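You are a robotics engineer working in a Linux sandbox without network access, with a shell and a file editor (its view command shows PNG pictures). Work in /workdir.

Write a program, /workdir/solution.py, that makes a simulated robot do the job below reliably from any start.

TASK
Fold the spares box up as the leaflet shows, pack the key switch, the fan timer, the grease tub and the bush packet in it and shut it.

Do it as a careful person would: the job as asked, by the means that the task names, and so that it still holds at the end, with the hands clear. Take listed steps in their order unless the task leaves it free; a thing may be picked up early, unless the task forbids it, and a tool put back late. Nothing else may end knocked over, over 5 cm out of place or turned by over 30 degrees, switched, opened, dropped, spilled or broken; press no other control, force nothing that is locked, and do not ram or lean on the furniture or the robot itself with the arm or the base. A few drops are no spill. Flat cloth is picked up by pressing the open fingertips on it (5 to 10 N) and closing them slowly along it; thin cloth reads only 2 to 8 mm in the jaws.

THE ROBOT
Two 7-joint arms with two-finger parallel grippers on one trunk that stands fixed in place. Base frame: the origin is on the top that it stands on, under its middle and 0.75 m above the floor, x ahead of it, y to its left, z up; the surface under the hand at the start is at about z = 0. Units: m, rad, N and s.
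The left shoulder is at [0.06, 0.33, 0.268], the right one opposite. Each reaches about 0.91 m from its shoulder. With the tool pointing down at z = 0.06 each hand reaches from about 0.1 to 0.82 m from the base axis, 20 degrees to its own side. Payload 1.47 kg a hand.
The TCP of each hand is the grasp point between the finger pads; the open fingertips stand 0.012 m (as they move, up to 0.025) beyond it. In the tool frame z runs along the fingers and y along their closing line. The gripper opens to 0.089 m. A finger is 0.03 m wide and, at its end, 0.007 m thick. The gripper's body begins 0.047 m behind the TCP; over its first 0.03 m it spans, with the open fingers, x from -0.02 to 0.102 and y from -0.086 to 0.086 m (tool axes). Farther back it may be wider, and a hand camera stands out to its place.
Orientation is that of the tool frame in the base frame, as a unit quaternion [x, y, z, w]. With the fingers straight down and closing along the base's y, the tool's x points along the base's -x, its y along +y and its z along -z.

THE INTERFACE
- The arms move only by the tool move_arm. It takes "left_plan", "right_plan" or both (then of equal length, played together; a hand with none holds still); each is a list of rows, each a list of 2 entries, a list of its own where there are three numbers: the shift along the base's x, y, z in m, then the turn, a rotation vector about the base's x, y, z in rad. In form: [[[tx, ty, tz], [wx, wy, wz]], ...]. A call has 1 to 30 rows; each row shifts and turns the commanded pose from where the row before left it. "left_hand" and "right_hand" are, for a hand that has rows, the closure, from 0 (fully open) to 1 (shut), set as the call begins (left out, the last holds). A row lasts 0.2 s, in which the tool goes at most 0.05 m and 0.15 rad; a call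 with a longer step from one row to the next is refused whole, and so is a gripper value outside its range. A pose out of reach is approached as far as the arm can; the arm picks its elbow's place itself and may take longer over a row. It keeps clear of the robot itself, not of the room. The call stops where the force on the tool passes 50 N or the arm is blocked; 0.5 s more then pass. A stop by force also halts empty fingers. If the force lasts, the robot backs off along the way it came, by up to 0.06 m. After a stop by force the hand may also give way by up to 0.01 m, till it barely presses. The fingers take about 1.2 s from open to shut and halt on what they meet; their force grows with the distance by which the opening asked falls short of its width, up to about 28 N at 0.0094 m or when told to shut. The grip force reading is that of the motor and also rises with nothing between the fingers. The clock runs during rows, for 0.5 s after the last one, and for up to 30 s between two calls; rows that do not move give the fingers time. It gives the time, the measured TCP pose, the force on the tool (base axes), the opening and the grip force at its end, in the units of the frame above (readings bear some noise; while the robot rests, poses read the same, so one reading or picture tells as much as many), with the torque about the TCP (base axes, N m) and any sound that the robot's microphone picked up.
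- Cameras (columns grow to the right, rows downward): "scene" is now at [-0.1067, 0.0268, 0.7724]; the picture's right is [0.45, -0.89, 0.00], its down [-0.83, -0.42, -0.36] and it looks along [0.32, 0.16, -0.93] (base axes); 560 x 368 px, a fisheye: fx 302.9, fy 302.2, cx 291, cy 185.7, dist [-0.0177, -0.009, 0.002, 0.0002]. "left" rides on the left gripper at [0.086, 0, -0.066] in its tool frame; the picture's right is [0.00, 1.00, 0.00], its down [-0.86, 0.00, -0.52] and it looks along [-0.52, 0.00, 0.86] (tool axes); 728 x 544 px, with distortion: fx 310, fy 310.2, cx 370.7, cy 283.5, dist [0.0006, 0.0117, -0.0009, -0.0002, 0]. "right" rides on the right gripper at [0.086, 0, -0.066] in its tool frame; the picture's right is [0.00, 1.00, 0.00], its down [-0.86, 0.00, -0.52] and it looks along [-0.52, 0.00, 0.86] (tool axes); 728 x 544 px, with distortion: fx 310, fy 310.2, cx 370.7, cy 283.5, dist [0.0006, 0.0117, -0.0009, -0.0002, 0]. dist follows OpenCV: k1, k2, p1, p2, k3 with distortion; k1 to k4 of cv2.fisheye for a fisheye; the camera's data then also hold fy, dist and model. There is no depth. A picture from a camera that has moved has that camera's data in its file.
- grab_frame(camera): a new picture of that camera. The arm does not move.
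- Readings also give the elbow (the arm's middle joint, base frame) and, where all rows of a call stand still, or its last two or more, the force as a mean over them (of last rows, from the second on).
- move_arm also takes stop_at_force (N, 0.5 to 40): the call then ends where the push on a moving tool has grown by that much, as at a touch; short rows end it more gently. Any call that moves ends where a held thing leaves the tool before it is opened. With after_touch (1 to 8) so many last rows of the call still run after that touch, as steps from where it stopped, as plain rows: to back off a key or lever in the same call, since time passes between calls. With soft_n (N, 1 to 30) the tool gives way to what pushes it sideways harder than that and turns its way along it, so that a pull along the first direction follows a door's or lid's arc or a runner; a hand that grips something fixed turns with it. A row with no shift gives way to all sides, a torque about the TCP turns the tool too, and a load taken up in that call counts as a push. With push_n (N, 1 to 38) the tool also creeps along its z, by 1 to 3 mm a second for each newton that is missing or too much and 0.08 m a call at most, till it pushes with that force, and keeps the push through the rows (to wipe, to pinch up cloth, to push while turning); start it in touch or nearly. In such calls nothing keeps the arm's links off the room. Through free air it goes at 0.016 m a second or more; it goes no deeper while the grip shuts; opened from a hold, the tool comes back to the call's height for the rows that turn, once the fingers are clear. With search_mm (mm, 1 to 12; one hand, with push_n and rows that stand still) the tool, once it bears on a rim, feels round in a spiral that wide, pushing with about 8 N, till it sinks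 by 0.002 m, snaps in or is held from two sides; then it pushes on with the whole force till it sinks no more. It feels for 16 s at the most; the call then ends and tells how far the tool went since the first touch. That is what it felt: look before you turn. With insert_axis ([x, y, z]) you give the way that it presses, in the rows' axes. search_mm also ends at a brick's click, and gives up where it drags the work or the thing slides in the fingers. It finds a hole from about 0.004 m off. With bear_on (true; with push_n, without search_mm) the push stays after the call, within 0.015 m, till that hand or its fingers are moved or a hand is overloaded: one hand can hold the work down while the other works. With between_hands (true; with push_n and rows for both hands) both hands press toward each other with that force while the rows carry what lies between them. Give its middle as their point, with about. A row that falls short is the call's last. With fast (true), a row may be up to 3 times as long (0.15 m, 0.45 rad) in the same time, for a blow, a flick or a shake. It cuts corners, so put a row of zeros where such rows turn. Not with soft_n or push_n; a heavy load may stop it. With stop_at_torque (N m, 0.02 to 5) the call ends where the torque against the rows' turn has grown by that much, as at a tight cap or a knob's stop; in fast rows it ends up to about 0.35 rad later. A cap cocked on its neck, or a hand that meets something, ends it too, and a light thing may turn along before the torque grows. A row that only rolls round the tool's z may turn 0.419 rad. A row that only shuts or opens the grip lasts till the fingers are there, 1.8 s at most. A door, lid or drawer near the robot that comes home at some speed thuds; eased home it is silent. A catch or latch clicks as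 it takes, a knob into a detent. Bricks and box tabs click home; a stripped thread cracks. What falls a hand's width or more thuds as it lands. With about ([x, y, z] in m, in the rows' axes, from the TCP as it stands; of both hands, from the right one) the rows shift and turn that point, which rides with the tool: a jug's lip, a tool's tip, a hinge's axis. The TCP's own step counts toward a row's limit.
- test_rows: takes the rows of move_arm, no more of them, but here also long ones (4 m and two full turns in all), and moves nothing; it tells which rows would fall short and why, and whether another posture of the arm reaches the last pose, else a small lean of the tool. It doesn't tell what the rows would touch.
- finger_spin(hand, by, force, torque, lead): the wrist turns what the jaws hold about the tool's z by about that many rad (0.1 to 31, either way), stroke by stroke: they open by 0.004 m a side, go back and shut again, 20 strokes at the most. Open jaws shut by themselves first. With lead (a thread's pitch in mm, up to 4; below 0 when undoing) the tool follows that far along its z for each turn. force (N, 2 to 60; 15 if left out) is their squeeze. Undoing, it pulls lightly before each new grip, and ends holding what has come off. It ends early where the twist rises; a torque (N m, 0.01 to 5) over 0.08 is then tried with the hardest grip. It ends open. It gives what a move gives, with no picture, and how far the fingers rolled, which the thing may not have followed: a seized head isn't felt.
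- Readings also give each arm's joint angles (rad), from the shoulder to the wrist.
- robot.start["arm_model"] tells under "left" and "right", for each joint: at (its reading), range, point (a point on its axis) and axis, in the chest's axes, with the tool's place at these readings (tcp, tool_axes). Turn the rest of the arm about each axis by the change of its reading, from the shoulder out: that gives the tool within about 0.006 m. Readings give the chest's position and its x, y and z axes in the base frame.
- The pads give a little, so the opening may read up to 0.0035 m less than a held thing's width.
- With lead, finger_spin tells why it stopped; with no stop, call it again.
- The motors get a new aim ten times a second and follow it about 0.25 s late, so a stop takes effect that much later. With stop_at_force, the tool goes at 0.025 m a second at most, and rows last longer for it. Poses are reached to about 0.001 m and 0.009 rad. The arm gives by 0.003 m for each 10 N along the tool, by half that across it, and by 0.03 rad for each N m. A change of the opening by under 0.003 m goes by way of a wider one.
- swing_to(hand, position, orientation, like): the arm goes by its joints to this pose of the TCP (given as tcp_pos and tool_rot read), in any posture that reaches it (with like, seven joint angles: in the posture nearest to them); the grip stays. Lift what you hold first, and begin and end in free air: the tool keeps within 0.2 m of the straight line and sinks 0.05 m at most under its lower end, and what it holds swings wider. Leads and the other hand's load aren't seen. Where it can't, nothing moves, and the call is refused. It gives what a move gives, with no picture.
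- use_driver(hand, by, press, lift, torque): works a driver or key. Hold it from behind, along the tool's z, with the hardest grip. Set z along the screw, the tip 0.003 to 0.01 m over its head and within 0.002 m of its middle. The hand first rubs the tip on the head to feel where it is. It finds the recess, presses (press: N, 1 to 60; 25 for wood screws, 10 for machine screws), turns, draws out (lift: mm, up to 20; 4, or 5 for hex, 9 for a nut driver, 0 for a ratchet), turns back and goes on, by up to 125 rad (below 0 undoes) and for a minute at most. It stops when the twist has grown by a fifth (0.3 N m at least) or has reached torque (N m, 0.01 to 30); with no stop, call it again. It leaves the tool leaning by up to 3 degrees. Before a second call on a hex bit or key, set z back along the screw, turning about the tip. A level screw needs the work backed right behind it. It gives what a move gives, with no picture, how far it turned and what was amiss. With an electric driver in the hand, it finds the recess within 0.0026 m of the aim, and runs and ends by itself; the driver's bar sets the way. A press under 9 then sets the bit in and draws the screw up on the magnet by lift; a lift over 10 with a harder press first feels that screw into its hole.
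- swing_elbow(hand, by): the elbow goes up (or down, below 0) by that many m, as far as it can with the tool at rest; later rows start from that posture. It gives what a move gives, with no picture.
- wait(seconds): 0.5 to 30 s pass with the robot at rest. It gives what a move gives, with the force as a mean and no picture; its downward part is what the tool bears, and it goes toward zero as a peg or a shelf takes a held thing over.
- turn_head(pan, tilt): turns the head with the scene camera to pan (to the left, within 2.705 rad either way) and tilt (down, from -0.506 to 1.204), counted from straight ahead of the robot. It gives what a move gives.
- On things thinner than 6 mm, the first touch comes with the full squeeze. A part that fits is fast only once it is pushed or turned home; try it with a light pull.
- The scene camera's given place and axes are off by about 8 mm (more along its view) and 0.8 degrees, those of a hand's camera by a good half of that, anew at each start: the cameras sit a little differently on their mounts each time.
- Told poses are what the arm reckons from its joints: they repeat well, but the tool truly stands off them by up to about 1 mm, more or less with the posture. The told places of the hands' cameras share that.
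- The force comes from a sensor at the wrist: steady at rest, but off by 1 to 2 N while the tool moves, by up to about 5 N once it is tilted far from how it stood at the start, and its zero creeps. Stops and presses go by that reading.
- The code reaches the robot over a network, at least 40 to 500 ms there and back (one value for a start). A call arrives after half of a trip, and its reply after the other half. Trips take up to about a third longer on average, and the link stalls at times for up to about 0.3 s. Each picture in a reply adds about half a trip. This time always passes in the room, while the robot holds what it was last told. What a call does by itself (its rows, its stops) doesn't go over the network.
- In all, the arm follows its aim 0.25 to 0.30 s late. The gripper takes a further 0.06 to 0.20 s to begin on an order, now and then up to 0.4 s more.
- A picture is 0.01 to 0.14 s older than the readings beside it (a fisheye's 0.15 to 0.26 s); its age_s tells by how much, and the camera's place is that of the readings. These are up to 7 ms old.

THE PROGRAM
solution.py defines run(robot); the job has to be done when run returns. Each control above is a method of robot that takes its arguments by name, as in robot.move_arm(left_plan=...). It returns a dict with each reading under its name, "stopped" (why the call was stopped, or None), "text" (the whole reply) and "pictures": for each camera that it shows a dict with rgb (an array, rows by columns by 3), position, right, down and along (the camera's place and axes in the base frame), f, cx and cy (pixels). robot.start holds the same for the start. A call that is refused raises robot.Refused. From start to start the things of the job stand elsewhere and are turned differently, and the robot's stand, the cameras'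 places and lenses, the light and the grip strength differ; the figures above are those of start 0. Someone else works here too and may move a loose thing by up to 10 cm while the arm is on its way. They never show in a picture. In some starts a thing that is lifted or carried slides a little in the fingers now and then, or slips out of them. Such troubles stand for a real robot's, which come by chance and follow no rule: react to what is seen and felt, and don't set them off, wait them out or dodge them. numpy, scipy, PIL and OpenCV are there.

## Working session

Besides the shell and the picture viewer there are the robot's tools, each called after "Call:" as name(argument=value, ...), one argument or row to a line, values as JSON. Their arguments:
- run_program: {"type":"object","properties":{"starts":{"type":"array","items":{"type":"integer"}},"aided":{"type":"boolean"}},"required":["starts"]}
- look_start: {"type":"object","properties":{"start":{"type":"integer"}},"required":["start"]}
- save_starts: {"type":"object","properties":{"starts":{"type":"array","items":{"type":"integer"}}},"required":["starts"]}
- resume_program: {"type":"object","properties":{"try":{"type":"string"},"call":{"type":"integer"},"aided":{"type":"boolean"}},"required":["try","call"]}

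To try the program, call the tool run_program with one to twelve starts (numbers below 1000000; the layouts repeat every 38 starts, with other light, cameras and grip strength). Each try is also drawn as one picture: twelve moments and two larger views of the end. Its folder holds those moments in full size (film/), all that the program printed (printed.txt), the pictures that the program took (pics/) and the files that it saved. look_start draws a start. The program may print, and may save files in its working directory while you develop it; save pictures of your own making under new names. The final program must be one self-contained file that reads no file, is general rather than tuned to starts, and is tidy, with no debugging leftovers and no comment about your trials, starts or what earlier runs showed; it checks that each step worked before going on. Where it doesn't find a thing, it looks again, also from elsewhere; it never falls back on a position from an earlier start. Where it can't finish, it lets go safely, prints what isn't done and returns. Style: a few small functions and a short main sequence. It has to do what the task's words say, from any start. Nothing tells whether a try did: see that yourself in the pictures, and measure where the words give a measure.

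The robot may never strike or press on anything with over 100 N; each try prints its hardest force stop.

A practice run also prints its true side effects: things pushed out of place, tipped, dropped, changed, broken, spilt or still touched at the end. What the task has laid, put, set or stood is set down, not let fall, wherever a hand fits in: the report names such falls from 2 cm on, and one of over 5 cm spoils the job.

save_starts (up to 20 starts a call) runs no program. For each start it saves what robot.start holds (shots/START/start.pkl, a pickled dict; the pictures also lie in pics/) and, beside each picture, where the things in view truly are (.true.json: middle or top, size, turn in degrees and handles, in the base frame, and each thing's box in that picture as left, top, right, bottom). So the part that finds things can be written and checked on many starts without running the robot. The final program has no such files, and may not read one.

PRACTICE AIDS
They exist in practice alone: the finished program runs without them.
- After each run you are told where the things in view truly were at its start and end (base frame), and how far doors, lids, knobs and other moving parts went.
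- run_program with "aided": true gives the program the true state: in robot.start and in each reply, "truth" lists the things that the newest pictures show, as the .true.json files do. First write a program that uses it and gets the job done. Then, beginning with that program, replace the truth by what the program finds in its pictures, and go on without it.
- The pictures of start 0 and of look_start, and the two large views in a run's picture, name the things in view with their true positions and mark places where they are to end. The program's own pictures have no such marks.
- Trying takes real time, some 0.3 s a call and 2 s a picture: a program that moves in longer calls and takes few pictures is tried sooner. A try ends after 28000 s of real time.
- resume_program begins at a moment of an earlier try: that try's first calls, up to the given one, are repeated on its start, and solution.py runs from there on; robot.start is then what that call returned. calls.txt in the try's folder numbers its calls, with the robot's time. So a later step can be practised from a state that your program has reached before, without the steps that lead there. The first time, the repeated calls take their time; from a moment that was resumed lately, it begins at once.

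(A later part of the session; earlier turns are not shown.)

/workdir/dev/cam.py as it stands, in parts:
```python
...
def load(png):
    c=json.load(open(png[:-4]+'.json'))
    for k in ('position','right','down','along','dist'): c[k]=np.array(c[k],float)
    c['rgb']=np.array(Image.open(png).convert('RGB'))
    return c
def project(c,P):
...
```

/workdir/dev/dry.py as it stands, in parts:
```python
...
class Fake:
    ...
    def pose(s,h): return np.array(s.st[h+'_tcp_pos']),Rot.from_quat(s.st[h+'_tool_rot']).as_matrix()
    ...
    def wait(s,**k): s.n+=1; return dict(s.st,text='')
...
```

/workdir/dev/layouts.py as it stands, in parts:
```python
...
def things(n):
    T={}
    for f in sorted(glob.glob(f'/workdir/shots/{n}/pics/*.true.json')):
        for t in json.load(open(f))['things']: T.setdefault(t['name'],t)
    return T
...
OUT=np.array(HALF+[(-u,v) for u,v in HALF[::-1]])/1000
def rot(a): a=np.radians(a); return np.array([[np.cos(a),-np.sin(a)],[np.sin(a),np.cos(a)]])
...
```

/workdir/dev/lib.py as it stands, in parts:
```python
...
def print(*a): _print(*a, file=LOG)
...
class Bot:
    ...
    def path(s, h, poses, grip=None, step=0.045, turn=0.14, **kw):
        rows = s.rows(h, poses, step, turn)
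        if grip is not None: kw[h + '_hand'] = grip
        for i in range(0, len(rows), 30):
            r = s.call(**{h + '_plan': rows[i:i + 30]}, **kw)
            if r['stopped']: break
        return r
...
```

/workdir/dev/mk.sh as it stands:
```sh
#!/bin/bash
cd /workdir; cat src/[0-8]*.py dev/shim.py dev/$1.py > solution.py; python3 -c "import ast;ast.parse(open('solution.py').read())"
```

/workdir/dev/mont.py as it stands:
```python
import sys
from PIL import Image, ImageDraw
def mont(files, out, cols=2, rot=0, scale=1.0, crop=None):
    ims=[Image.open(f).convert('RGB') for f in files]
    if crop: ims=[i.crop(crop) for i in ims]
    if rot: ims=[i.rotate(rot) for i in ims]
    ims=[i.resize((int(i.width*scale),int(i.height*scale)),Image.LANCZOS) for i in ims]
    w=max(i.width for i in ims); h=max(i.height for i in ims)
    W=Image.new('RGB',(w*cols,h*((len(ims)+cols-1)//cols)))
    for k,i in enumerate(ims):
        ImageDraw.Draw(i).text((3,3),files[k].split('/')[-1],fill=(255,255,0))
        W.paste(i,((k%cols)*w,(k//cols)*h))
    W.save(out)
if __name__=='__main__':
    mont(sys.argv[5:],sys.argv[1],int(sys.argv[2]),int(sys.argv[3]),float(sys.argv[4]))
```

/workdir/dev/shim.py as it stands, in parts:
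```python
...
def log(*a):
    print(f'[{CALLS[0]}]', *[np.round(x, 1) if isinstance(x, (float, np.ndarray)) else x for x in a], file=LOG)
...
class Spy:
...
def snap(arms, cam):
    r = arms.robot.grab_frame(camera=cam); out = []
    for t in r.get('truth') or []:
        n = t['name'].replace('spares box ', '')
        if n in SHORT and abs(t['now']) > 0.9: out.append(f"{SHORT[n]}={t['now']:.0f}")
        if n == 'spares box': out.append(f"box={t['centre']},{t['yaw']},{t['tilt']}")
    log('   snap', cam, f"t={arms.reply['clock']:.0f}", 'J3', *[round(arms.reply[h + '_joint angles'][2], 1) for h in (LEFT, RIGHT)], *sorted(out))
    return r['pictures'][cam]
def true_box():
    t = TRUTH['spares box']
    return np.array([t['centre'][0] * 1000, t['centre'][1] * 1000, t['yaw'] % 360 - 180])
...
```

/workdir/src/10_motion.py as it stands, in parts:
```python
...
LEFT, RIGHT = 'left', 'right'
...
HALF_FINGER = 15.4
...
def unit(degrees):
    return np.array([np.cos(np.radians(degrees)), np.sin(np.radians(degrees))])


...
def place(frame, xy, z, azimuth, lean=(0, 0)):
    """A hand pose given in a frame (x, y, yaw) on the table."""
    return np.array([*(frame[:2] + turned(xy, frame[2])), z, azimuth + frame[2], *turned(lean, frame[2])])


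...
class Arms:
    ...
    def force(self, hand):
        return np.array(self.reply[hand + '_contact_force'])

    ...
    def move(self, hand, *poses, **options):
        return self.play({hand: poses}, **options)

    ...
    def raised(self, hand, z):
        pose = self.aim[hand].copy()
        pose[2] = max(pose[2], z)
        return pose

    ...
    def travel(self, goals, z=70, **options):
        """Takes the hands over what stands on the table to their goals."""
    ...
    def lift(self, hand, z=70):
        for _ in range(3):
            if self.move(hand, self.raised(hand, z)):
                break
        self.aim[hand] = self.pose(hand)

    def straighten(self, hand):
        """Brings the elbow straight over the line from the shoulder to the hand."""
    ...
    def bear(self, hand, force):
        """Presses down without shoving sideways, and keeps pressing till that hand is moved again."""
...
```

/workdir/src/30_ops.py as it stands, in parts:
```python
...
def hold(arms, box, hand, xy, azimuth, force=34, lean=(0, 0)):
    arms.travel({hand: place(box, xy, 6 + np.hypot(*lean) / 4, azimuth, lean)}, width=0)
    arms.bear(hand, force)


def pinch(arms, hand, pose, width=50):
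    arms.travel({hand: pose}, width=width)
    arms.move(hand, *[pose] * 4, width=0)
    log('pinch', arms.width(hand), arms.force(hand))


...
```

View /tmp/m.png

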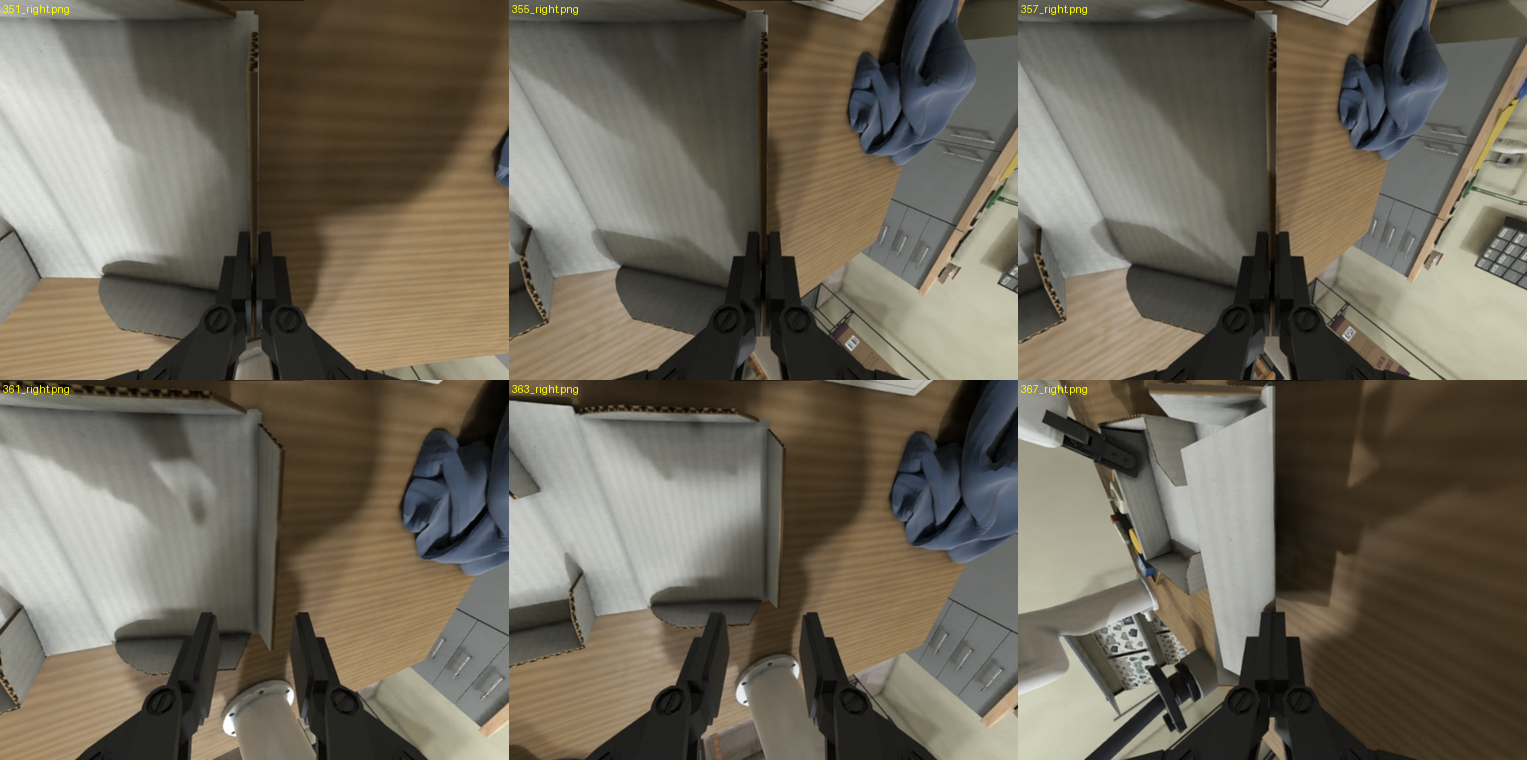

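```bash
cd /workdir
cat > dev/e11.py <<'E'

def on_lid(box, x, wall, lid, r, d):
    """A point r along the lid and d off its inner side, with the back wall and the lid raised by these angles."""
    (cw, sw), (c, s) = unit(wall), unit(lid)
    return (x, -71.5 - 45.5 * cw - r * c + d * s), 1.5 + 45.5 * sw + r * s + d * c

def run(robot):
    arms = Arms(Spy(robot, 284)); A = np.array
    box = A([365, -66.5, 0.])
    def tell(*a, cam=RIGHT): log(*a, arms.force(RIGHT), arms.pose(RIGHT), arms.force(LEFT)); snap(arms, cam)
    def grip(b): return place(box, *on_lid(box, -82, b, b * 7 / 9, 30, 15), 90, (0, b * 7 / 9 - 42))
    arms.travel({LEFT: place(box, (45, -20), 90, 80, (18, 12)), RIGHT: place(box, (-100, -170), 90, 90)}); arms.straighten(RIGHT)
    hold(arms, box, LEFT, (40, -35), 80, 25, lean=(18, 12))
    pinch(arms, RIGHT, grip(0), 30)
    for b in (20, 45, 70, 88):
        arms.move(RIGHT, *[grip(a) for a in np.linspace(b - 18, b, 4)], step=6); tell('raise', b)
    arms.move(RIGHT, *[grip(88)] * 25); tell('held', cam=LEFT)
    arms.move(RIGHT, *[grip(a) for a in (80, 70, 60, 55)], step=6); tell('back')
    arms.move(RIGHT, *[grip(55)] * 3, width=30)
    p = arms.aim[RIGHT].copy(); p[1:3] += A([45, 45])
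    arms.move(RIGHT, p); arms.lift(RIGHT, 210); arms.lift(LEFT, 80); tell('out', cam='scene')
    arms.travel({RIGHT: place(box, (-20, -250), 210, -90)}, width=0); arms.straighten(RIGHT); tell('look'); box = true_box()
    arms.travel({LEFT: place(box, (30, 79), 56, 90, (5, 12))}); arms.bear(LEFT, 12)
    def push(b, l, lean, r=50):
        xy, z = on_lid(box, -10, b, b + l, r, -1.5)
        c, s = unit(lean)
        return place(box, (xy[0], xy[1] - HALF_FINGER * c), z + HALF_FINGER * s, -90, (0, lean))
    arms.travel({RIGHT: place(box, (-10, -250), 75, -90, (0, -45))}, z=210); tell('behind')
    for b, l, lean in ((35, 0, -48), (50, 0, -45), (70, 0, -35), (90, 0, -22), (90, 20, -20), (90, 35, -18), (90, 50, -16), (90, 60, -15)):
        arms.move(RIGHT, push(b, l, lean), step=8); tell(b, l, cam=LEFT)
    p = place(box, (30, 92), 54, 90, (5, 5))
    arms.move(LEFT, arms.raised(LEFT, 56), p, step=5)
    arms.move(RIGHT, push(90, 68, -15), step=4); tell(68, cam=LEFT)
    arms.move(LEFT, place(box, (30, 76), 53, 90, (5, 5)), step=4); tell('tuck', cam=LEFT)
    for l in (74, 80):
        arms.move(RIGHT, push(90, l, -15), step=3); tell(l, cam=LEFT)
    arms.move(LEFT, place(box, (30, 130), 75, 90, (0, 25)))
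    for l in (86, 90, 94, 98):
        arms.move(RIGHT, push(90, l, -15), step=3); tell(l, cam=LEFT)
    arms.reply.update(arms.robot.wait(seconds=8)); snap(arms, LEFT)
    arms.move(RIGHT, arms.raised(RIGHT, 80), step=3); tell('off', cam=LEFT)
    arms.lift(RIGHT, 200); tell('off')
    arms.reply.update(arms.robot.wait(seconds=8)); tell('end', cam=LEFT)
E
bash dev/mk.sh e11; cat dev/dry.py | head -60
```

```text
"""Plays solution.py on a robot without physics and reports the least kinematic margins per call."""
import sys, pickle, json, glob, numpy as np, os
sys.path.insert(0,'/workdir/dev'); import kin
from scipy.spatial.transform import Rotation as Rot
from layouts import things
LIM=dict(arms=30,hands=0,ownL=30,ownR=30,pole=5,j4L=-3,j4R=-3,j7L=5,j7R=5)
class Fake:
    class Refused(Exception): pass
    def __init__(s,n,box=None):
        s.start=pickle.load(open(f'/workdir/shots/{n}/start.pkl','rb')); s.T=things(n); s.st=dict(s.start); s.n=0
        if box is not None: s.T['spares box']['centre'][:2]=[box[0]/1e3,box[1]/1e3]; s.T['spares box']['yaw']=box[2]+180
        s.start['truth']=list(s.T.values()); s.worst={}
    def pose(s,h): return np.array(s.st[h+'_tcp_pos']),Rot.from_quat(s.st[h+'_tool_rot']).as_matrix()
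    def move_arm(s,**kw):
        s.n+=1; n=len(kw.get('left_plan') or kw.get('right_plan')); assert n<=30; w={}
        stop='stop_at_force' in kw; s.st['clock']+=0.6+0.2*n
        for i in range(n):
            for h in ('left','right'):
                if h+'_plan' in kw:
                    d,r=map(np.array,kw[h+'_plan'][i]); assert np.linalg.norm(d)<=0.05 and np.linalg.norm(r)<=0.15,(d,r)
                    if stop: d=d*0.55
                    p,R=s.pose(h); s.st[h+'_tcp_pos']=list(p+d); s.st[h+'_tool_rot']=list((Rot.from_rotvec(r)*Rot.from_matrix(R)).as_quat())
                    if h+'_hand' in kw: s.st[h+'_width']=0.089*(1-kw[h+'_hand'])
            if i%2==0 or i==n-1:
                m=kin.check(s.pose('left'),s.pose('right'),s.st['left_width'],s.st['right_width'])
                for k,v in m.items(): w[k]=min(w.get(k,1e9),v)
        bad={k:round(v) for k,v in w.items() if v<LIM[k]}
        if bad: print('call',s.n,bad,*[np.round(s.pose(h)[0]*1e3) for h in ('left','right')],[f.name+':'+str(f.lineno) for f in __import__('traceback').extract_stack() if f.filename.endswith('solution.py')][:2])
        return dict(s.st,stopped='touch' if stop else None,text='',truth=[])
    def grab_frame(s,camera): s.n+=1; return dict(s.st,truth=[],pictures={camera:None})
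    def wait(s,**k): s.n+=1; return dict(s.st,text='')
    turn_head=swing_to=wait
if __name__=='__main__':
    os.chdir('/tmp'); sys.path.insert(0,'/workdir'); import solution
    class Yes(np.ndarray):
        def __matmul__(s,o): return 9.0
    solution.Arms.force=lambda s,h: np.zeros(3).view(Yes)
    f=Fake(int(sys.argv[1]),[float(x) for x in sys.argv[2:]] or None); solution.run(f); print('calls',f.n,'clock',f.st['clock'])
```

```bash
cd /workdir; tail -5 solution.py; python3 dev/dry.py 2 365 -66 0
```

```text
        arms.move(RIGHT, push(90, l, -15), step=3); tell(l, cam=LEFT)
    arms.reply.update(arms.robot.wait(seconds=8)); snap(arms, LEFT)
    arms.move(RIGHT, arms.raised(RIGHT, 80), step=3); tell('off', cam=LEFT)
    arms.lift(RIGHT, 200); tell('off')
    arms.reply.update(arms.robot.wait(seconds=8)); tell('end', cam=LEFT)
call 1 {'j7L': -5} [421. -32. 128.] [ 265. -236.  114.] ['run:302', 'travel:115']
call 20 {'arms': 9} [412. -97.  34.] [ 283. -126.  102.] ['run:306', 'move:94']
call 22 {'arms': 9} [412. -97.  34.] [ 283. -126.  102.] ['run:307', 'move:94']
call 24 {'arms': 18} [412. -97.  34.] [ 283. -176.   94.] ['run:308', 'move:94']
calls 85 clock 86.6
```

```bash
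cd /workdir; sed -i 's|b \* 7 / 9|b * 0.72|g; s|(18, 12)|(24, 6)|g' dev/e11.py; bash dev/mk.sh e11; python3 dev/dry.py 2 365 -66 0
```

```text
call 1 {'j7L': -5} [424. -34. 127.] [ 265. -236.  114.] ['run:302', 'travel:115']
calls 85 clock 86.6
```

Call:
resume_program(
  try="031_start2",
  call=284,
  aided=true,
)

```text
start 2: the program ran to its end; ended at 550 s after 84 calls; force stops 0; side effects: none; picture: runs/036_start2/film.png
truly, at the start (base frame, m): spares box middle [0.274, -0.196, 0.002], turned 178.0 degrees; key switch middle [0.286, 0.229, 0.022], turned -137.0 degrees; spares box inside top [0.274, -0.197, 0.003], turned 178.0 degrees; fan timer middle [0.358, 0.173, 0.024], turned -137.0 degrees; grease tub middle [0.291, 0.105, 0.022], turned -137.0 degrees; bush packet middle [0.218, 0.159, 0.019], turned -47.0 degrees; spares tray middle [0.294, 0.168, 0.007], turned -137.0 degrees; fan vane middle [0.442, -0.05, 0.655], turned 0.0 degrees; spares box inner wall middle [0.28, -0.05, 0.002], turned to 0.0 degrees (shut 90.0, open 0.0); spares box wall top middle [0.279, -0.075, 0.002], turned to -0.0 degrees (shut 90.0, open 0.0); fan vane middle [0.442, -0.12, 0.655], turned 0.0 degrees; spares box front wall middle [0.278, -0.101, 0.002], turned to -0.0 degrees (shut 90.0, open 0.0); fan vane middle [0.442, 0.02, 0.655], turned 0.0 degrees; spares box left front ear middle [0.387, -0.104, 0.002], turned to -0.0 degrees (shut 90.0, open 0.0); rim cap middle [0.442, 0.09, 0.645], turned -90.0 degrees; fan vane middle [0.442, -0.19, 0.655], turned 0.0 degrees
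truly, at the end (base frame, m): spares box middle [0.364, -0.055, 0.002], turned 177.0 degrees; key switch middle [0.286, 0.229, 0.022], turned -137.0 degrees; spares box inside top [0.363, -0.056, 0.003], turned 177.0 degrees; fan timer middle [0.358, 0.173, 0.024], turned -137.0 degrees; grease tub middle [0.291, 0.105, 0.022], turned -137.0 degrees; bush packet middle [0.218, 0.159, 0.019], turned -47.0 degrees; spares box wall top middle [0.368, 0.014, 0.047], turned to 88.1 degrees (shut 90.0, open 0.0); spares box front wall middle [0.368, 0.017, 0.024], turned to 89.3 degrees (shut 90.0, open 0.0); spares box lid flap middle [0.367, 0.006, 0.03], turned to 87.4 degrees (shut 90.0, open 0.0); spares box inner wall middle [0.367, 0.01, 0.025], turned to 91.0 degrees (shut 90.0, open 0.0); spares box lid middle [0.363, -0.062, 0.048], turned to 92.0 degrees (shut 90.0, open 0.0); spares box left lid wing middle [0.446, -0.063, 0.031], turned to 87.6 degrees (shut 90.0, open 0.0); spares box left side middle [0.45, -0.06, 0.024], turned to 89.5 degrees (shut 90.0, open 0.0); spares tray middle [0.294, 0.168, 0.007], turned -137.0 degrees; spares box right lid wing middle [0.281, -0.054, 0.031], turned to 87.6 degrees (shut 90.0, open 0.0); spares box right side middle [0.277, -0.05, 0.024], turned to 89.5 degrees (shut 90.0, open 0.0)
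truly, parts that move: spares box inner wall turns from 90 (shut) to 0 (open) degrees: 0 at the start, 0 to 91 on the way, 91 at the end; spares box wall top turns from 90 (shut) to 0 (open) degrees: -0 at the start, -0 to 88.2 on the way, 88.1 at the end; spares box front wall turns from 90 (shut) to 0 (open) degrees: -0 at the start, -0 to 90.7 on the way, 89.3 at the end; spares box left front ear turns from 90 (shut) to 0 (open) degrees: -0 at the start, -0 to -0 on the way, -0 at the end; spares box left lid wing turns from 90 (shut) to 0 (open) degrees: 88.6 at the start, 86.4 to 88.6 on the way, 87.6 at the end; spares box lid turns from 90 (shut) to 0 (open) degrees: 0.1 at the start, -40.6 to 92.3 on the way, 92 at the end; spares box right lid wing turns from 90 (shut) to 0 (open) degrees: 87.7 at the start, 86.6 to 89.6 on the way, 87.6 at the end; spares box back wall turns from 90 (shut) to 0 (open) degrees: -0.1 at the start, -0.1 to 90.6 on the way, 87.1 at the end
```

```bash
cd /workdir; sed 's/FEf=90 //; s/FEn=90 //; s/J3 [-0-9.]* [-0-9.]* //' runs/036_start2/log.txt
```

```text
[290] bear [0.2 2.4 6. ] [ 403.5 -102.8    8.1   80.1   23.4    6.5]
[291] bear [ 0.2  4.5 13.7] [ 403.8 -103.1    7.4   80.1   22.6    6.7]
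[292] bear [ 1.2  3.  18.8] [ 404.1 -103.3    7.    80.1   22.1    6.8]
[293] bear [ 0.   5.1 25.3] [ 404.3 -103.6    6.8   80.2   21.8    7. ]
[296] pinch 2.9 [3.1 3.  0. ]
[297] raise 20 [ 0.5 -1.7 -3.1] [ 283.2 -206.7   37.6   89.8   -0.2  -26.8] [ 0.4  4.  27.5]
[298]    snap right t=457 BEf=81 BEn=81 BW=15 Sf=90 Sn=89 TUCK=82 WT=88 Wf=89 Wn=89 box=[0.365, -0.067, 0.003],180.0,1
[299] raise 45 [-1.  -4.8 -2.7] [ 281.8 -188.9   60.2   89.7    0.1   -8.7] [-0.1  4.2 28.1]
[300]    snap right t=460 BEf=84 BEn=84 BW=38 LID=-4 Sf=89 Sn=89 TUCK=82 WT=88 Wf=89 Wn=89 box=[0.365, -0.066, 0.003],179.0,1
[301] raise 70 [-2.  -6.1 -0.9] [ 281.5 -163.9   74.9   89.8   -0.1    9.7] [-0.7  4.5 27.7]
[302]    snap right t=462 BEf=87 BEn=87 BW=61 LID=-10 Sf=89 Sn=89 TUCK=82 WT=88 Wf=89 Wn=89 box=[0.365, -0.066, 0.002],179.0,1
[303] raise 88 [-3.5 -7.8 -0.6] [ 280.9 -143.7   79.    89.3    0.1   22.2] [ 1.   6.  27.8]
[304]    snap right t=464 BEf=88 BEn=88 BW=69 LID=-5 Sf=89 Sn=89 TUCK=82 WT=88 Wf=87 Wn=87 box=[0.368, -0.062, 0.003],176.0,1
[305] held [-4.6 -6.3  0. ] [ 280.8 -143.2   79.2   89.3    0.2   22.3] [ 1.3  6.1 27.6]
[306]    snap left t=470 BEf=88 BEn=88 BW=69 IW=91 LID=-5 Sf=89 Sn=89 WT=88 Wf=86 Wn=87 box=[0.368, -0.062, 0.003],176.0,1
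[307] back [-1.6  0.8 -3.7] [ 282.2 -177.7   67.8   89.5   -0.    -1.9] [ 3.1  2.6 26. ]
[308]    snap right t=473 BEf=86 BEn=85 BW=45 IW=91 LID=-5 Sf=89 Sn=89 WT=88 Wf=86 Wn=88 box=[0.368, -0.065, 0.004],178.0,1
[312] out [0.5 0.  0.2] [ 283.2 -132.7  209.2   89.8   -0.1   -2. ] [-0.2 -0.1 -0.2]
[313]    snap scene t=479 BEf=83 BEn=83 BW=29 IW=91 Sf=89 Sn=89 WT=88 Wf=86 Wn=88 box=[0.363, -0.064, 0.002],178.0,0
[316] look [0.5 0.1 0. ] [ 345.  -316.4  210.1  -89.8   -0.2    0.1] [-0.1  0.1 -0.5]
[317]    snap right t=487 BEf=83 BEn=83 BW=29 IW=91 Sf=89 Sn=89 TUCK=82 WT=88 Wf=86 box=[0.363, -0.064, 0.002],178.0,0
[320] bear [-0.1  0.  -0.2] [395.4  13.1  51.3  88.    5.6  12.1]
[321] bear [-1.9  2.7  9.1] [395.2   9.6  46.8  88.    5.3  12.3]
[322] bear [-0.7  1.3  8.6] [395.2  10.1  46.8  88.    5.3  12.4]
[323] bear [-2.3  2.2 12.6] [395.2   9.9  46.6  87.9   5.3  12.6]
[325] behind [0.6 0.6 0.4] [ 345.  -313.    75.2  -91.8   -1.7  -44.9] [-1.3  1.1 12.3]
[326]    snap right t=499 BEf=83 BEn=83 IW=91 Sf=89 Sn=89 TUCK=82 WT=88 Wf=86 Wn=88 box=[0.364, -0.064, 0.002],178.0,0
[327] 35 0 [ -2.1 -17.7  13.2] [ 351.6 -232.6   48.9  -92.6   -2.7  -48.5] [ 2.5  8.3 11.2]
[328]    snap left t=502 BEn=84 BW=34 FW=91 LID=1 Sf=89 Sn=89 TUCK=82 WT=88 Wf=86 Wn=88 box=[0.367, -0.053, 0.001],178.0,0
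[329] 50 0 [ -2.3 -15.1  14.3] [ 352.4 -214.6   69.   -92.5   -2.3  -45.3] [ 1.6  9.4 10.2]
[330]    snap left t=504 BEf=87 BEn=87 BW=57 FW=91 LID=-16 Sf=89 TUCK=82 WT=88 Wf=86 Wn=88 box=[0.367, -0.052, 0.001],178.0,0
[331] 70 0 [ 1.6 -6.3  9.4] [ 353.1 -184.2   87.2  -92.1   -1.8  -35.4] [ 1.7  9.  10.2]
[332]    snap left t=506 BEf=90 BEn=90 BW=91 FW=91 LID=-41 Sf=89 TUCK=82 WT=88 Wf=86 Wn=88 box=[0.367, -0.052, 0.001],178.0,0
[333] 90 0 [ 0.5 -0.5  0. ] [ 350.9 -150.7   91.6  -92.1   -0.8  -21.9] [-1.3  3.  11.2]
[334]    snap left t=508 BEf=89 BEn=89 BW=88 FW=90 LID=-6 Sf=89 TUCK=82 WT=88 Wf=86 Wn=88 box=[0.364, -0.056, 0.002],177.0,0
[335] 90 20 [ 1.  -1.3  0.8] [ 351.5 -133.4   89.8  -92.2   -0.9  -20.2] [-1.   2.9 12.4]
[336]    snap left t=509 BEf=90 BEn=90 BW=90 FW=91 LID=10 Sf=89 TUCK=82 WT=88 Wf=86 Wn=88 box=[0.364, -0.056, 0.002],177.0,0
[337] 90 35 [ 1.7 -2.4  1.2] [ 351.7 -122.4   84.9  -92.5   -0.9  -18.2] [-1.   3.  12.3]
[338]    snap left t=510 BEf=90 BEn=90 BW=91 FW=91 LID=25 Sf=89 TUCK=82 WT=88 Wf=86 Wn=88 box=[0.364, -0.056, 0.002],177.0,0
[339] 90 50 [ 0.7 -1.6  2.6] [ 352.3 -112.    77.2  -92.1   -0.7  -16. ] [-1.   2.8 12.2]
[340]    snap left t=512 BEf=90 BEn=90 BW=91 FW=91 LID=42 Sf=89 TUCK=82 WT=88 Wf=86 Wn=88 box=[0.364, -0.056, 0.002],177.0,0
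[341] 90 60 [ 0.9 -1.4  2.7] [ 352.5 -107.1   70.3  -92.1   -0.8  -14.8] [-1.   2.8 12.2]
[342]    snap left t=513 BEf=90 BEn=90 BW=91 FW=91 LID=53 Sf=89 TUCK=82 WT=88 Wf=87 Wn=88 box=[0.364, -0.056, 0.002],177.0,0
[344] 68 [ 0.6 -0.3  3. ] [ 352.6 -103.6   64.3  -92.    -0.7  -14.9] [-0.3  0.1 -0.4]
[345]    snap left t=516 BEf=90 BEn=90 BW=90 FW=89 LID=62 Sn=89 TUCK=82 WT=88 Wf=87 Wn=88 box=[0.364, -0.056, 0.002],177.0,0
[346] tuck [-0.4 -2.2  5.8] [ 352.7 -103.9   65.4  -92.    -0.7  -14.9] [-0.3  3.5  1.9]
[347]    snap left t=518 BEf=90 BEn=90 BW=91 FW=90 IW=91 LID=60 TUCK=99 WT=88 Wf=87 Wn=88 box=[0.364, -0.056, 0.002],177.0,0
[348] 74 [-0.1 -1.7  5.4] [ 352.9 -102.6   60.5  -92.    -0.8  -15. ] [-0.1  3.   1.7]
[349]    snap left t=519 BEf=90 BW=90 FW=90 IW=91 LID=67 Sf=89 TUCK=106 WT=88 Wf=87 Wn=88 box=[0.364, -0.056, 0.002],177.0,0
[350] 80 [-0.4 -1.2  6.1] [ 353.1 -100.6   55.6  -92.    -0.8  -15. ] [0.  2.7 1.8]
[351]    snap left t=520 BEf=90 BW=90 FW=90 IW=91 LID=74 Sf=89 TUCK=109 WT=88 Wf=87 Wn=88 box=[0.364, -0.056, 0.002],177.0,0
[353] 86 [-1.2 -1.4  9.2] [353.1 -99.7  51.8 -92.   -0.8 -14.7] [-0.2  0.2 -0.3]
[354]    snap left t=523 BEf=90 BW=91 FW=89 LID=90 Sf=89 Sn=89 TUCK=90 WT=88 Wf=88 Wn=88 box=[0.364, -0.056, 0.002],177.0,0
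[355] 90 [-4.1 -2.2 17.1] [353.3 -99.6  51.3 -92.   -0.8 -14.7] [-0.3  0.2 -0.3]
[356]    snap left t=524 BEf=90 BW=91 FW=89 LID=92 Sf=89 Sn=89 TUCK=89 WT=88 Wf=88 Wn=88 box=[0.364, -0.056, 0.001],177.0,0
[357] 94 [-7.2 -3.2 25. ] [353.8 -99.4  51.  -91.9  -0.7 -14.4] [-0.2  0.1 -0.4]
[358]    snap left t=525 BEf=90 BW=91 FW=89 LID=92 Sf=89 Sn=89 TUCK=88 WT=88 Wf=88 Wn=88 box=[0.365, -0.056, 0.001],177.0,0
[359] 98 [-8.6 -3.3 31.3] [354.7 -99.1  51.1 -92.   -1.  -14.5] [-0.3  0.2 -0.4]
[360]    snap left t=527 BEf=90 BW=91 FW=89 LID=92 Sf=89 Sn=89 TUCK=88 WT=88 Wf=88 Wn=88 box=[0.365, -0.055, 0.001],177.0,0
[362]    snap left t=535 BEf=90 BW=91 FW=89 LID=92 Sf=90 Sn=90 TUCK=88 WT=88 Wf=88 Wn=88 box=[0.368, -0.054, 0.001],177.0,0
[363] off [0.6 0.3 0.1] [352.5 -99.5  80.3 -92.   -0.7 -14.8] [-0.4  0.2 -0.1]
[364]    snap left t=539 BEf=89 BW=87 FW=89 LID=92 Sf=90 Sn=90 TUCK=87 WT=88 Wf=88 Wn=88 box=[0.364, -0.055, 0.002],177.0,0
[365] off [ 0.7  0.  -0.1] [ 352.  -100.   199.5  -92.1   -0.8  -14.8] [-0.3  0.3 -0.2]
[366]    snap right t=541 FW=89 IW=91 LID=92 Sf=90 Sn=90 TUCK=87 WT=88 Wf=88 Wn=88 box=[0.364, -0.055, 0.002],177.0,0
[367] end [0.5 0.1 0. ] [352.3 -99.8 199.9 -92.1  -0.8 -14.8] [-0.3  0.3 -0.4]
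[368]    snap left t=550 FW=89 IW=91 LID=92 Sf=90 Sn=90 TUCK=87 WT=88 Wf=88 Wn=88 box=[0.364, -0.055, 0.002],177.0,0
```

```bash
cd /workdir
ls runs/036_start2/pics | tr '\n' ' ' | sed 's/[0-9]*_[a-z]*.json//g'; cd runs/036_start2/pics; python3 ../../../dev/mont.py /tmp/m.png 3 0 0.7 $(ls *.png | sed -n '8p;11p;18p;20p;29p;30p')
```

```text
 336_left.png  350_right.png  353_right.png  355_right.png  357_right.png  359_left.png  361_right.png  366_scene.png  370_right.png  379_right.png  381_left.png  383_left.png  386_left.png  388_left.png  390_left.png  392_left.png  394_left.png  396_left.png  399_left.png  401_left.png  403_left.png  405_left.png  408_left.png  410_left.png  412_left.png  414_left.png  417_left.png  419_left.png  421_right.png  423_left.png 
```

View /tmp/m.png

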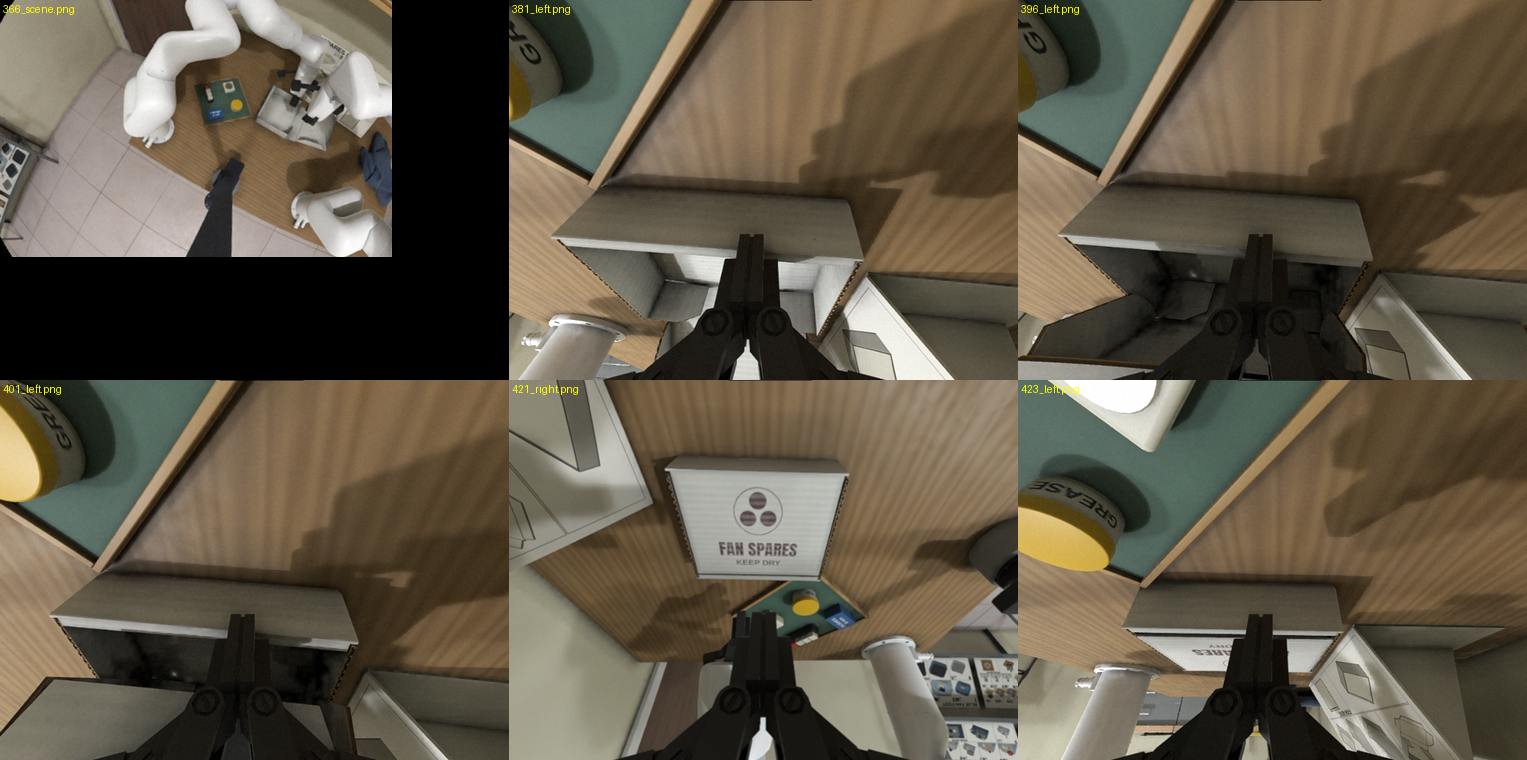

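```bash
cd /workdir; cat dev/layouts.py; cat dev/cam.py; cat dev/kin.py; ls dev shots/2 shots/2/pics; cat shots/2/pics/*_left.json | head -30
```

```text
import json, glob, numpy as np, cv2
def things(n):
    T={}
    for f in sorted(glob.glob(f'/workdir/shots/{n}/pics/*.true.json')):
        for t in json.load(open(f))['things']: T.setdefault(t['name'],t)
    return T
HALF=[(0,-167),(30,-167),(32,-170),(61,-170),(63,-167),(81,-167),(84,-117),(88,-117),(89,-127),(119,-127),(129,-107),(131,-69),(131,69),(129,100),(119,120.5),(89,120.5),(84,122),(105,128),(118,150),(118,227),(82,241),(76,248),(65,284.5),(0,284.5)]
OUT=np.array(HALF+[(-u,v) for u,v in HALF[::-1]])/1000
def rot(a): a=np.radians(a); return np.array([[np.cos(a),-np.sin(a)],[np.sin(a),np.cos(a)]])
if __name__=='__main__':
    S=230; tiles=[]
    for n in range(38):
        T=things(n); im=np.full((int(.8*S),int(1.5*S),3),255,np.uint8)
        P=lambda p: np.round(np.stack([(0.8-np.asarray(p)[...,1])*S,(0.68-np.asarray(p)[...,0])*S],-1)).astype(np.int32)
        def rect(t,c):
            s=np.array(t['size'][:2])/2; q=np.array([[1,1],[1,-1],[-1,-1],[-1,1]])*s@rot(t['yaw']).T+t['centre'][:2]
            cv2.polylines(im,[P(q)],True,c,1)
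        if n in (0,2): print({k:(t.get('centre'),t.get('size'),t.get('yaw')) for k,t in T.items() if 'spares box' not in k})
        for k,t in T.items():
            if k=='spares box': cv2.fillPoly(im,[P(OUT@rot(t['yaw']).T+t['centre'][:2])],(200,200,200)); rect(t,(0,0,0))
            elif 'spares box' not in k and 'size' in t and 'centre' in t and t['centre'][2]<0.3: rect(t,(0,140,0) if 'tray' in k else (200,0,0))
        for c,r in (((.06,.33),.063),((.06,-.33),.063),((0,0),.03)): cv2.circle(im,tuple(P(c).tolist()),int(r*S),(0,0,200),1)
        cv2.putText(im,str(n),(3,14),0,0.5,(0,0,0)); cv2.rectangle(im,(0,0),(im.shape[1]-1,im.shape[0]-1),(0,0,0))
        tiles.append(im)
    tiles+= [tiles[0]*0]*2
    cv2.imwrite('/tmp/m.png',np.vstack([np.hstack(tiles[i:i+5]) for i in range(0,40,5)]))
import json, numpy as np, cv2
from PIL import Image
def load(png):
    c=json.load(open(png[:-4]+'.json'))
    for k in ('position','right','down','along','dist'): c[k]=np.array(c[k],float)
    c['rgb']=np.array(Image.open(png).convert('RGB'))
    return c
def project(c,P):
    d=np.asarray(P,float)-c['position']
    x,y,z=d@c['right'],d@c['down'],d@c['along']
    k=c['dist']
    if c['model']=='fisheye':
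        r=np.hypot(x,y)+1e-12; t=np.arctan2(r,z); t2=t*t
        s=t*(1+t2*(k[0]+t2*(k[1]+t2*(k[2]+t2*k[3]))))/r
        a,b=x*s,y*s
    else:
        z=np.maximum(z,1e-4)
        x,y=x/z,y/z; r2=x*x+y*y; s=1+r2*(k[0]+r2*(k[1]+r2*k[4]))
        a=x*s+2*k[2]*x*y+k[3]*(r2+2*x*x); b=y*s+k[2]*(r2+2*y*y)+2*k[3]*x*y
    return np.stack([c['f']*a+c['cx'],c['fy']*b+c['cy']],-1)
"""Rough arm model: IK with J3 = 0 and sphere clearances."""
import numpy as np
from scipy.spatial.transform import Rotation as Rot
def tool(az, lx=0, ly=0):
    return (Rot.from_rotvec(np.radians([-ly, lx, 0])) * Rot.from_euler('z', az, degrees=True)).as_matrix() @ np.diag([1., -1, -1])
SH = {'left': np.array([0.06, 0.33, 0.268]), 'right': np.array([0.06, -0.33, 0.268])}
L1, L2 = np.hypot(0.293, 0.0525), np.hypot(0.3425, 0.0775)
def arm(h, tcp, R):
    """returns dict of joint points, J4, J7"""
    S = SH[h]; z = R[:, 2]; P7 = tcp - z * 0.247
    g = S - P7; g[2] = 0; g = g - z * (g @ z); g /= np.linalg.norm(g)
    for _ in range(12):
        W = P7 + 0.076 * g
        d = W - S; D = np.linalg.norm(d); e = d / D
        rad = np.array([d[0], d[1], 0]); rad /= np.linalg.norm(rad)
        n = np.cross([0, 0, 1], rad); up = np.cross(e, n)
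        a = np.clip((L1**2 - L2**2 + D * D) / (2 * D), -L1, L1)
        E = S + a * e + np.sqrt(L1**2 - a * a) * up
        f = (W - E) / L2
        ang = np.arctan2(0.0775, 0.3425)
        f5 = Rot.from_rotvec(n * ang).apply(f)
        K = W - f5 * 0.3425
        g2 = -(f5 - z * (f5 @ z))
        if np.linalg.norm(g2) > 1e-3:
            g2 /= np.linalg.norm(g2)
            if g2 @ g < -0.3: g2 = -g2
            g = g * 0.5 + g2 * 0.5; g /= np.linalg.norm(g)
    inner = np.arccos(np.clip((L1**2 + L2**2 - D * D) / (2 * L1 * L2), -1, 1))
    j4 = np.pi - inner + np.arctan2(0.0525, 0.293) + ang
    j7 = np.degrees(np.arccos(np.clip(-g @ R[:, 0], -1, 1)))
    return dict(S=S, E=E, K=K, W=W, P7=P7, j4=j4, j7=j7, D=D)
def seg(a, b, r, n): return [[*(a + (b - a) * t), r] for t in np.linspace(0, 1, n)]
def spheres(h, tcp, R, width=0.0):
    k = arm(h, tcp, R); T = lambda *p: tcp + R @ np.array(p)
    body = seg(k['S'] * [1, 1, 0], k['S'], 0.06, 8) + seg(k['S'], k['E'], 0.06, 8)
    fore = seg(k['K'], k['W'], 0.048, 10) + seg(k['W'], k['P7'], 0.05, 3) + seg(k['P7'], T(0, 0, -0.15), 0.043, 4)
    hand = []
    for y in (-0.017, 0.017): hand += seg(T(0, y, -0.075), T(0, y, -0.13), 0.033, 3)
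    hand += [[*T(0.086, 0, -0.075), 0.02], [*T(0.06, 0, -0.1), 0.012]]
    for s in (-1, 1):
        hand += seg(T(0, s * (width / 2 + 0.003), 0.01), T(0, s * (width / 2 + 0.008), -0.03), 0.012, 3)
        hand += [[*T(0, s * (width * 0.45 + 0.03), -0.055), 0.015]]
    return np.array(body), np.array(fore), np.array(hand), k
def gap(a, b):
    return (np.linalg.norm(a[:, None, :3] - b[None, :, :3], axis=2) - a[:, None, 3] - b[None, :, 3]).min()
POLE = np.array(seg(np.array([0, 0, 0.]), np.array([0, 0, 0.6]), 0.03, 20))
def check(L, Rr, wl=0, wr=0):
    """L, Rr: (tcp, R). returns dict of margins in mm / deg"""
    lb, lf, lh, lk = spheres('left', *L, wl); rb, rf, rh, rk = spheres('right', *Rr, wr)
    l, r = np.vstack([lf, lh]), np.vstack([rf, rh])
    return dict(arms=1e3 * min(gap(l, r), gap(l, rb), gap(r, lb)), hands=1e3 * gap(lh, rh), ownL=1e3 * gap(lh, lb[:8]), ownR=1e3 * gap(rh, rb[:8]),
                pole=1e3 * min(gap(l, POLE), gap(r, POLE)), j4L=np.degrees(3.159 - lk['j4']), j4R=np.degrees(3.159 - rk['j4']), j7L=175 - lk['j7'], j7R=175 - rk['j7'])
if __name__ == '__main__':
    A = np.array; far = (A([0.3, 0.35, 0.25]), tool(180))
    pr = lambda t, d: print(t, {k: round(float(v)) for k, v in d.items()})
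    k = arm('right', A([0.3, -0.15, 0.03]), tool(0)); print(k['j4'], k['j7'], k['E'], '(2.852, 39)')
    k = arm('right', A([0.4526, -0.094, 0.2367]), tool(180)); print(k['j4'], k['j7'], k['E'], '(2.063, 149, .095 -.309 .563)')
    for p, R in (([0.234, -0.277], tool(180)), ([0.23, -0.278], tool(90)), ([0.186, -0.291], tool(180, 24, 7)), ([0.153, -0.302], tool(0, 24, 7)), ([0.124, 0], tool(180)), ([0.074, 0], tool(0))):
        pr(p, check(far, (A([*p, 0.03]), R)))
    Rr = (A([0.3, -0.15, 0.03]), tool(0))
    pr('hh', check((A([0.3, -0.072, 0.03]), tool(180)), Rr))
    pr('hh2', check((A([0.168, -0.134, 0.03]), tool(180)), Rr))
    pr('ob', check((A([0.146, -0.236, 0.03]), tool(180)), (A([0.3, -0.55, 0.25]), tool(180))))
dev:
cam.py
dry.py
e1.py
e10.py
e11.py
e2.py
e3.py
e4.py
e5.py
e6.py
e7.py
e8.py
e9.py
fk.py
kin.py
layouts.py
lib.py
mk.sh
mont.py
probe_data.py
shim.py

shots/2:
pics
start.pkl

shots/2/pics:
000_left.json
000_left.png
000_left.true.json
000_right.json
000_right.png
000_right.true.json
000_scene.json
000_scene.png
000_scene.true.json
{"position": [0.3632, 0.3269, 0.3032], "right": [0.0001, 1.0, -0.0008], "down": [0.8564, 0.0004, 0.5164], "along": [0.5164, -0.0006, -0.8564], "f": 310.0, "cx": 370.7, "cy": 283.5, "fy": 310.2, "dist": [0.0006, 0.0117, -0.0009, -0.0002, 0], "model": "radial", "age_s": 0.037}
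```

```bash
cd /workdir; cat > dev/topview.py <<'E'
import sys; sys.path.insert(0,'/workdir/dev')
import numpy as np, cv2, glob
from cam import load, project
from layouts import things, OUT, rot
S=5
xs=np.arange(700,-200,-S); ys=np.arange(850,-800,-S)
G=np.stack([*np.meshgrid(xs,ys,indexing='ij'),np.zeros((len(xs),len(ys)))],-1)/1000
tiles=[]
for n in map(int,sys.argv[1:]):
    c=load(f'/workdir/shots/{n}/pics/000_scene.png'); uv=project(c,G).astype(np.float32)
    im=cv2.remap(c['rgb'],uv[...,0],uv[...,1],cv2.INTER_LINEAR)[...,::-1].copy()
    T=things(n); t=T['spares box']; q=(OUT@rot(t['yaw']).T+t['centre'][:2])*1000
    cv2.polylines(im,[np.round(np.stack([(850-q[:,1])/S,(700-q[:,0])/S],-1)).astype(np.int32)],True,(0,0,255),1)
    cv2.putText(im,str(n),(3,14),0,0.5,(0,255,255)); tiles.append(im)
while len(tiles)%5: tiles.append(tiles[0]*0)
cv2.imwrite('/tmp/m.png',np.vstack([np.hstack(tiles[i:i+5]) for i in range(0,len(tiles),5)]))
E
python3 dev/topview.py $(seq 0 37); python3 -c "
import json
for n in (0,1,2,3,4,5,6):
    c=json.load(open(f'/workdir/shots/{n}/pics/000_scene.json')); print(n,c['position'],c['along'],c['f'],c['model'])
    c=json.load(open(f'/workdir/shots/{n}/pics/000_left.json')); print('  ',c['f'],c['cx'],c['cy'],c['dist'])
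"
```

```text
0 [-0.1067, 0.0268, 0.7724] [0.3238, 0.1626, -0.932] 302.9 fisheye
   310.0 370.7 283.5 [0.0006, 0.0117, -0.0009, -0.0002, 0]
1 [-0.1071, 0.0423, 0.7787] [0.3534, 0.2826, -0.8918] 302.9 fisheye
   310.0 370.7 283.5 [0.0006, 0.0117, -0.0009, -0.0002, 0]
2 [-0.1082, 0.0296, 0.7724] [0.3144, 0.1802, -0.932] 302.9 fisheye
   310.0 370.7 283.5 [0.0006, 0.0117, -0.0009, -0.0002, 0]
3 [-0.1035, -0.0193, 0.7724] [0.3429, -0.1171, -0.932] 302.9 fisheye
   310.0 370.7 283.5 [0.0006, 0.0117, -0.0009, -0.0002, 0]
4 [-0.1043, 0.0213, 0.7724] [0.3384, 0.1296, -0.932] 302.9 fisheye
   310.0 370.7 283.5 [0.0006, 0.0117, -0.0009, -0.0002, 0]
5 [-0.0772, 0.0109, 0.7958] [0.6348, 0.0837, -0.7681] 302.9 fisheye
   310.0 370.7 283.5 [0.0006, 0.0117, -0.0009, -0.0002, 0]
6 [-0.086, 0.0114, 0.7856] [0.529, 0.0818, -0.8447] 302.9 fisheye
   310.0 370.7 283.5 [0.0006, 0.0117, -0.0009, -0.0002, 0]
```

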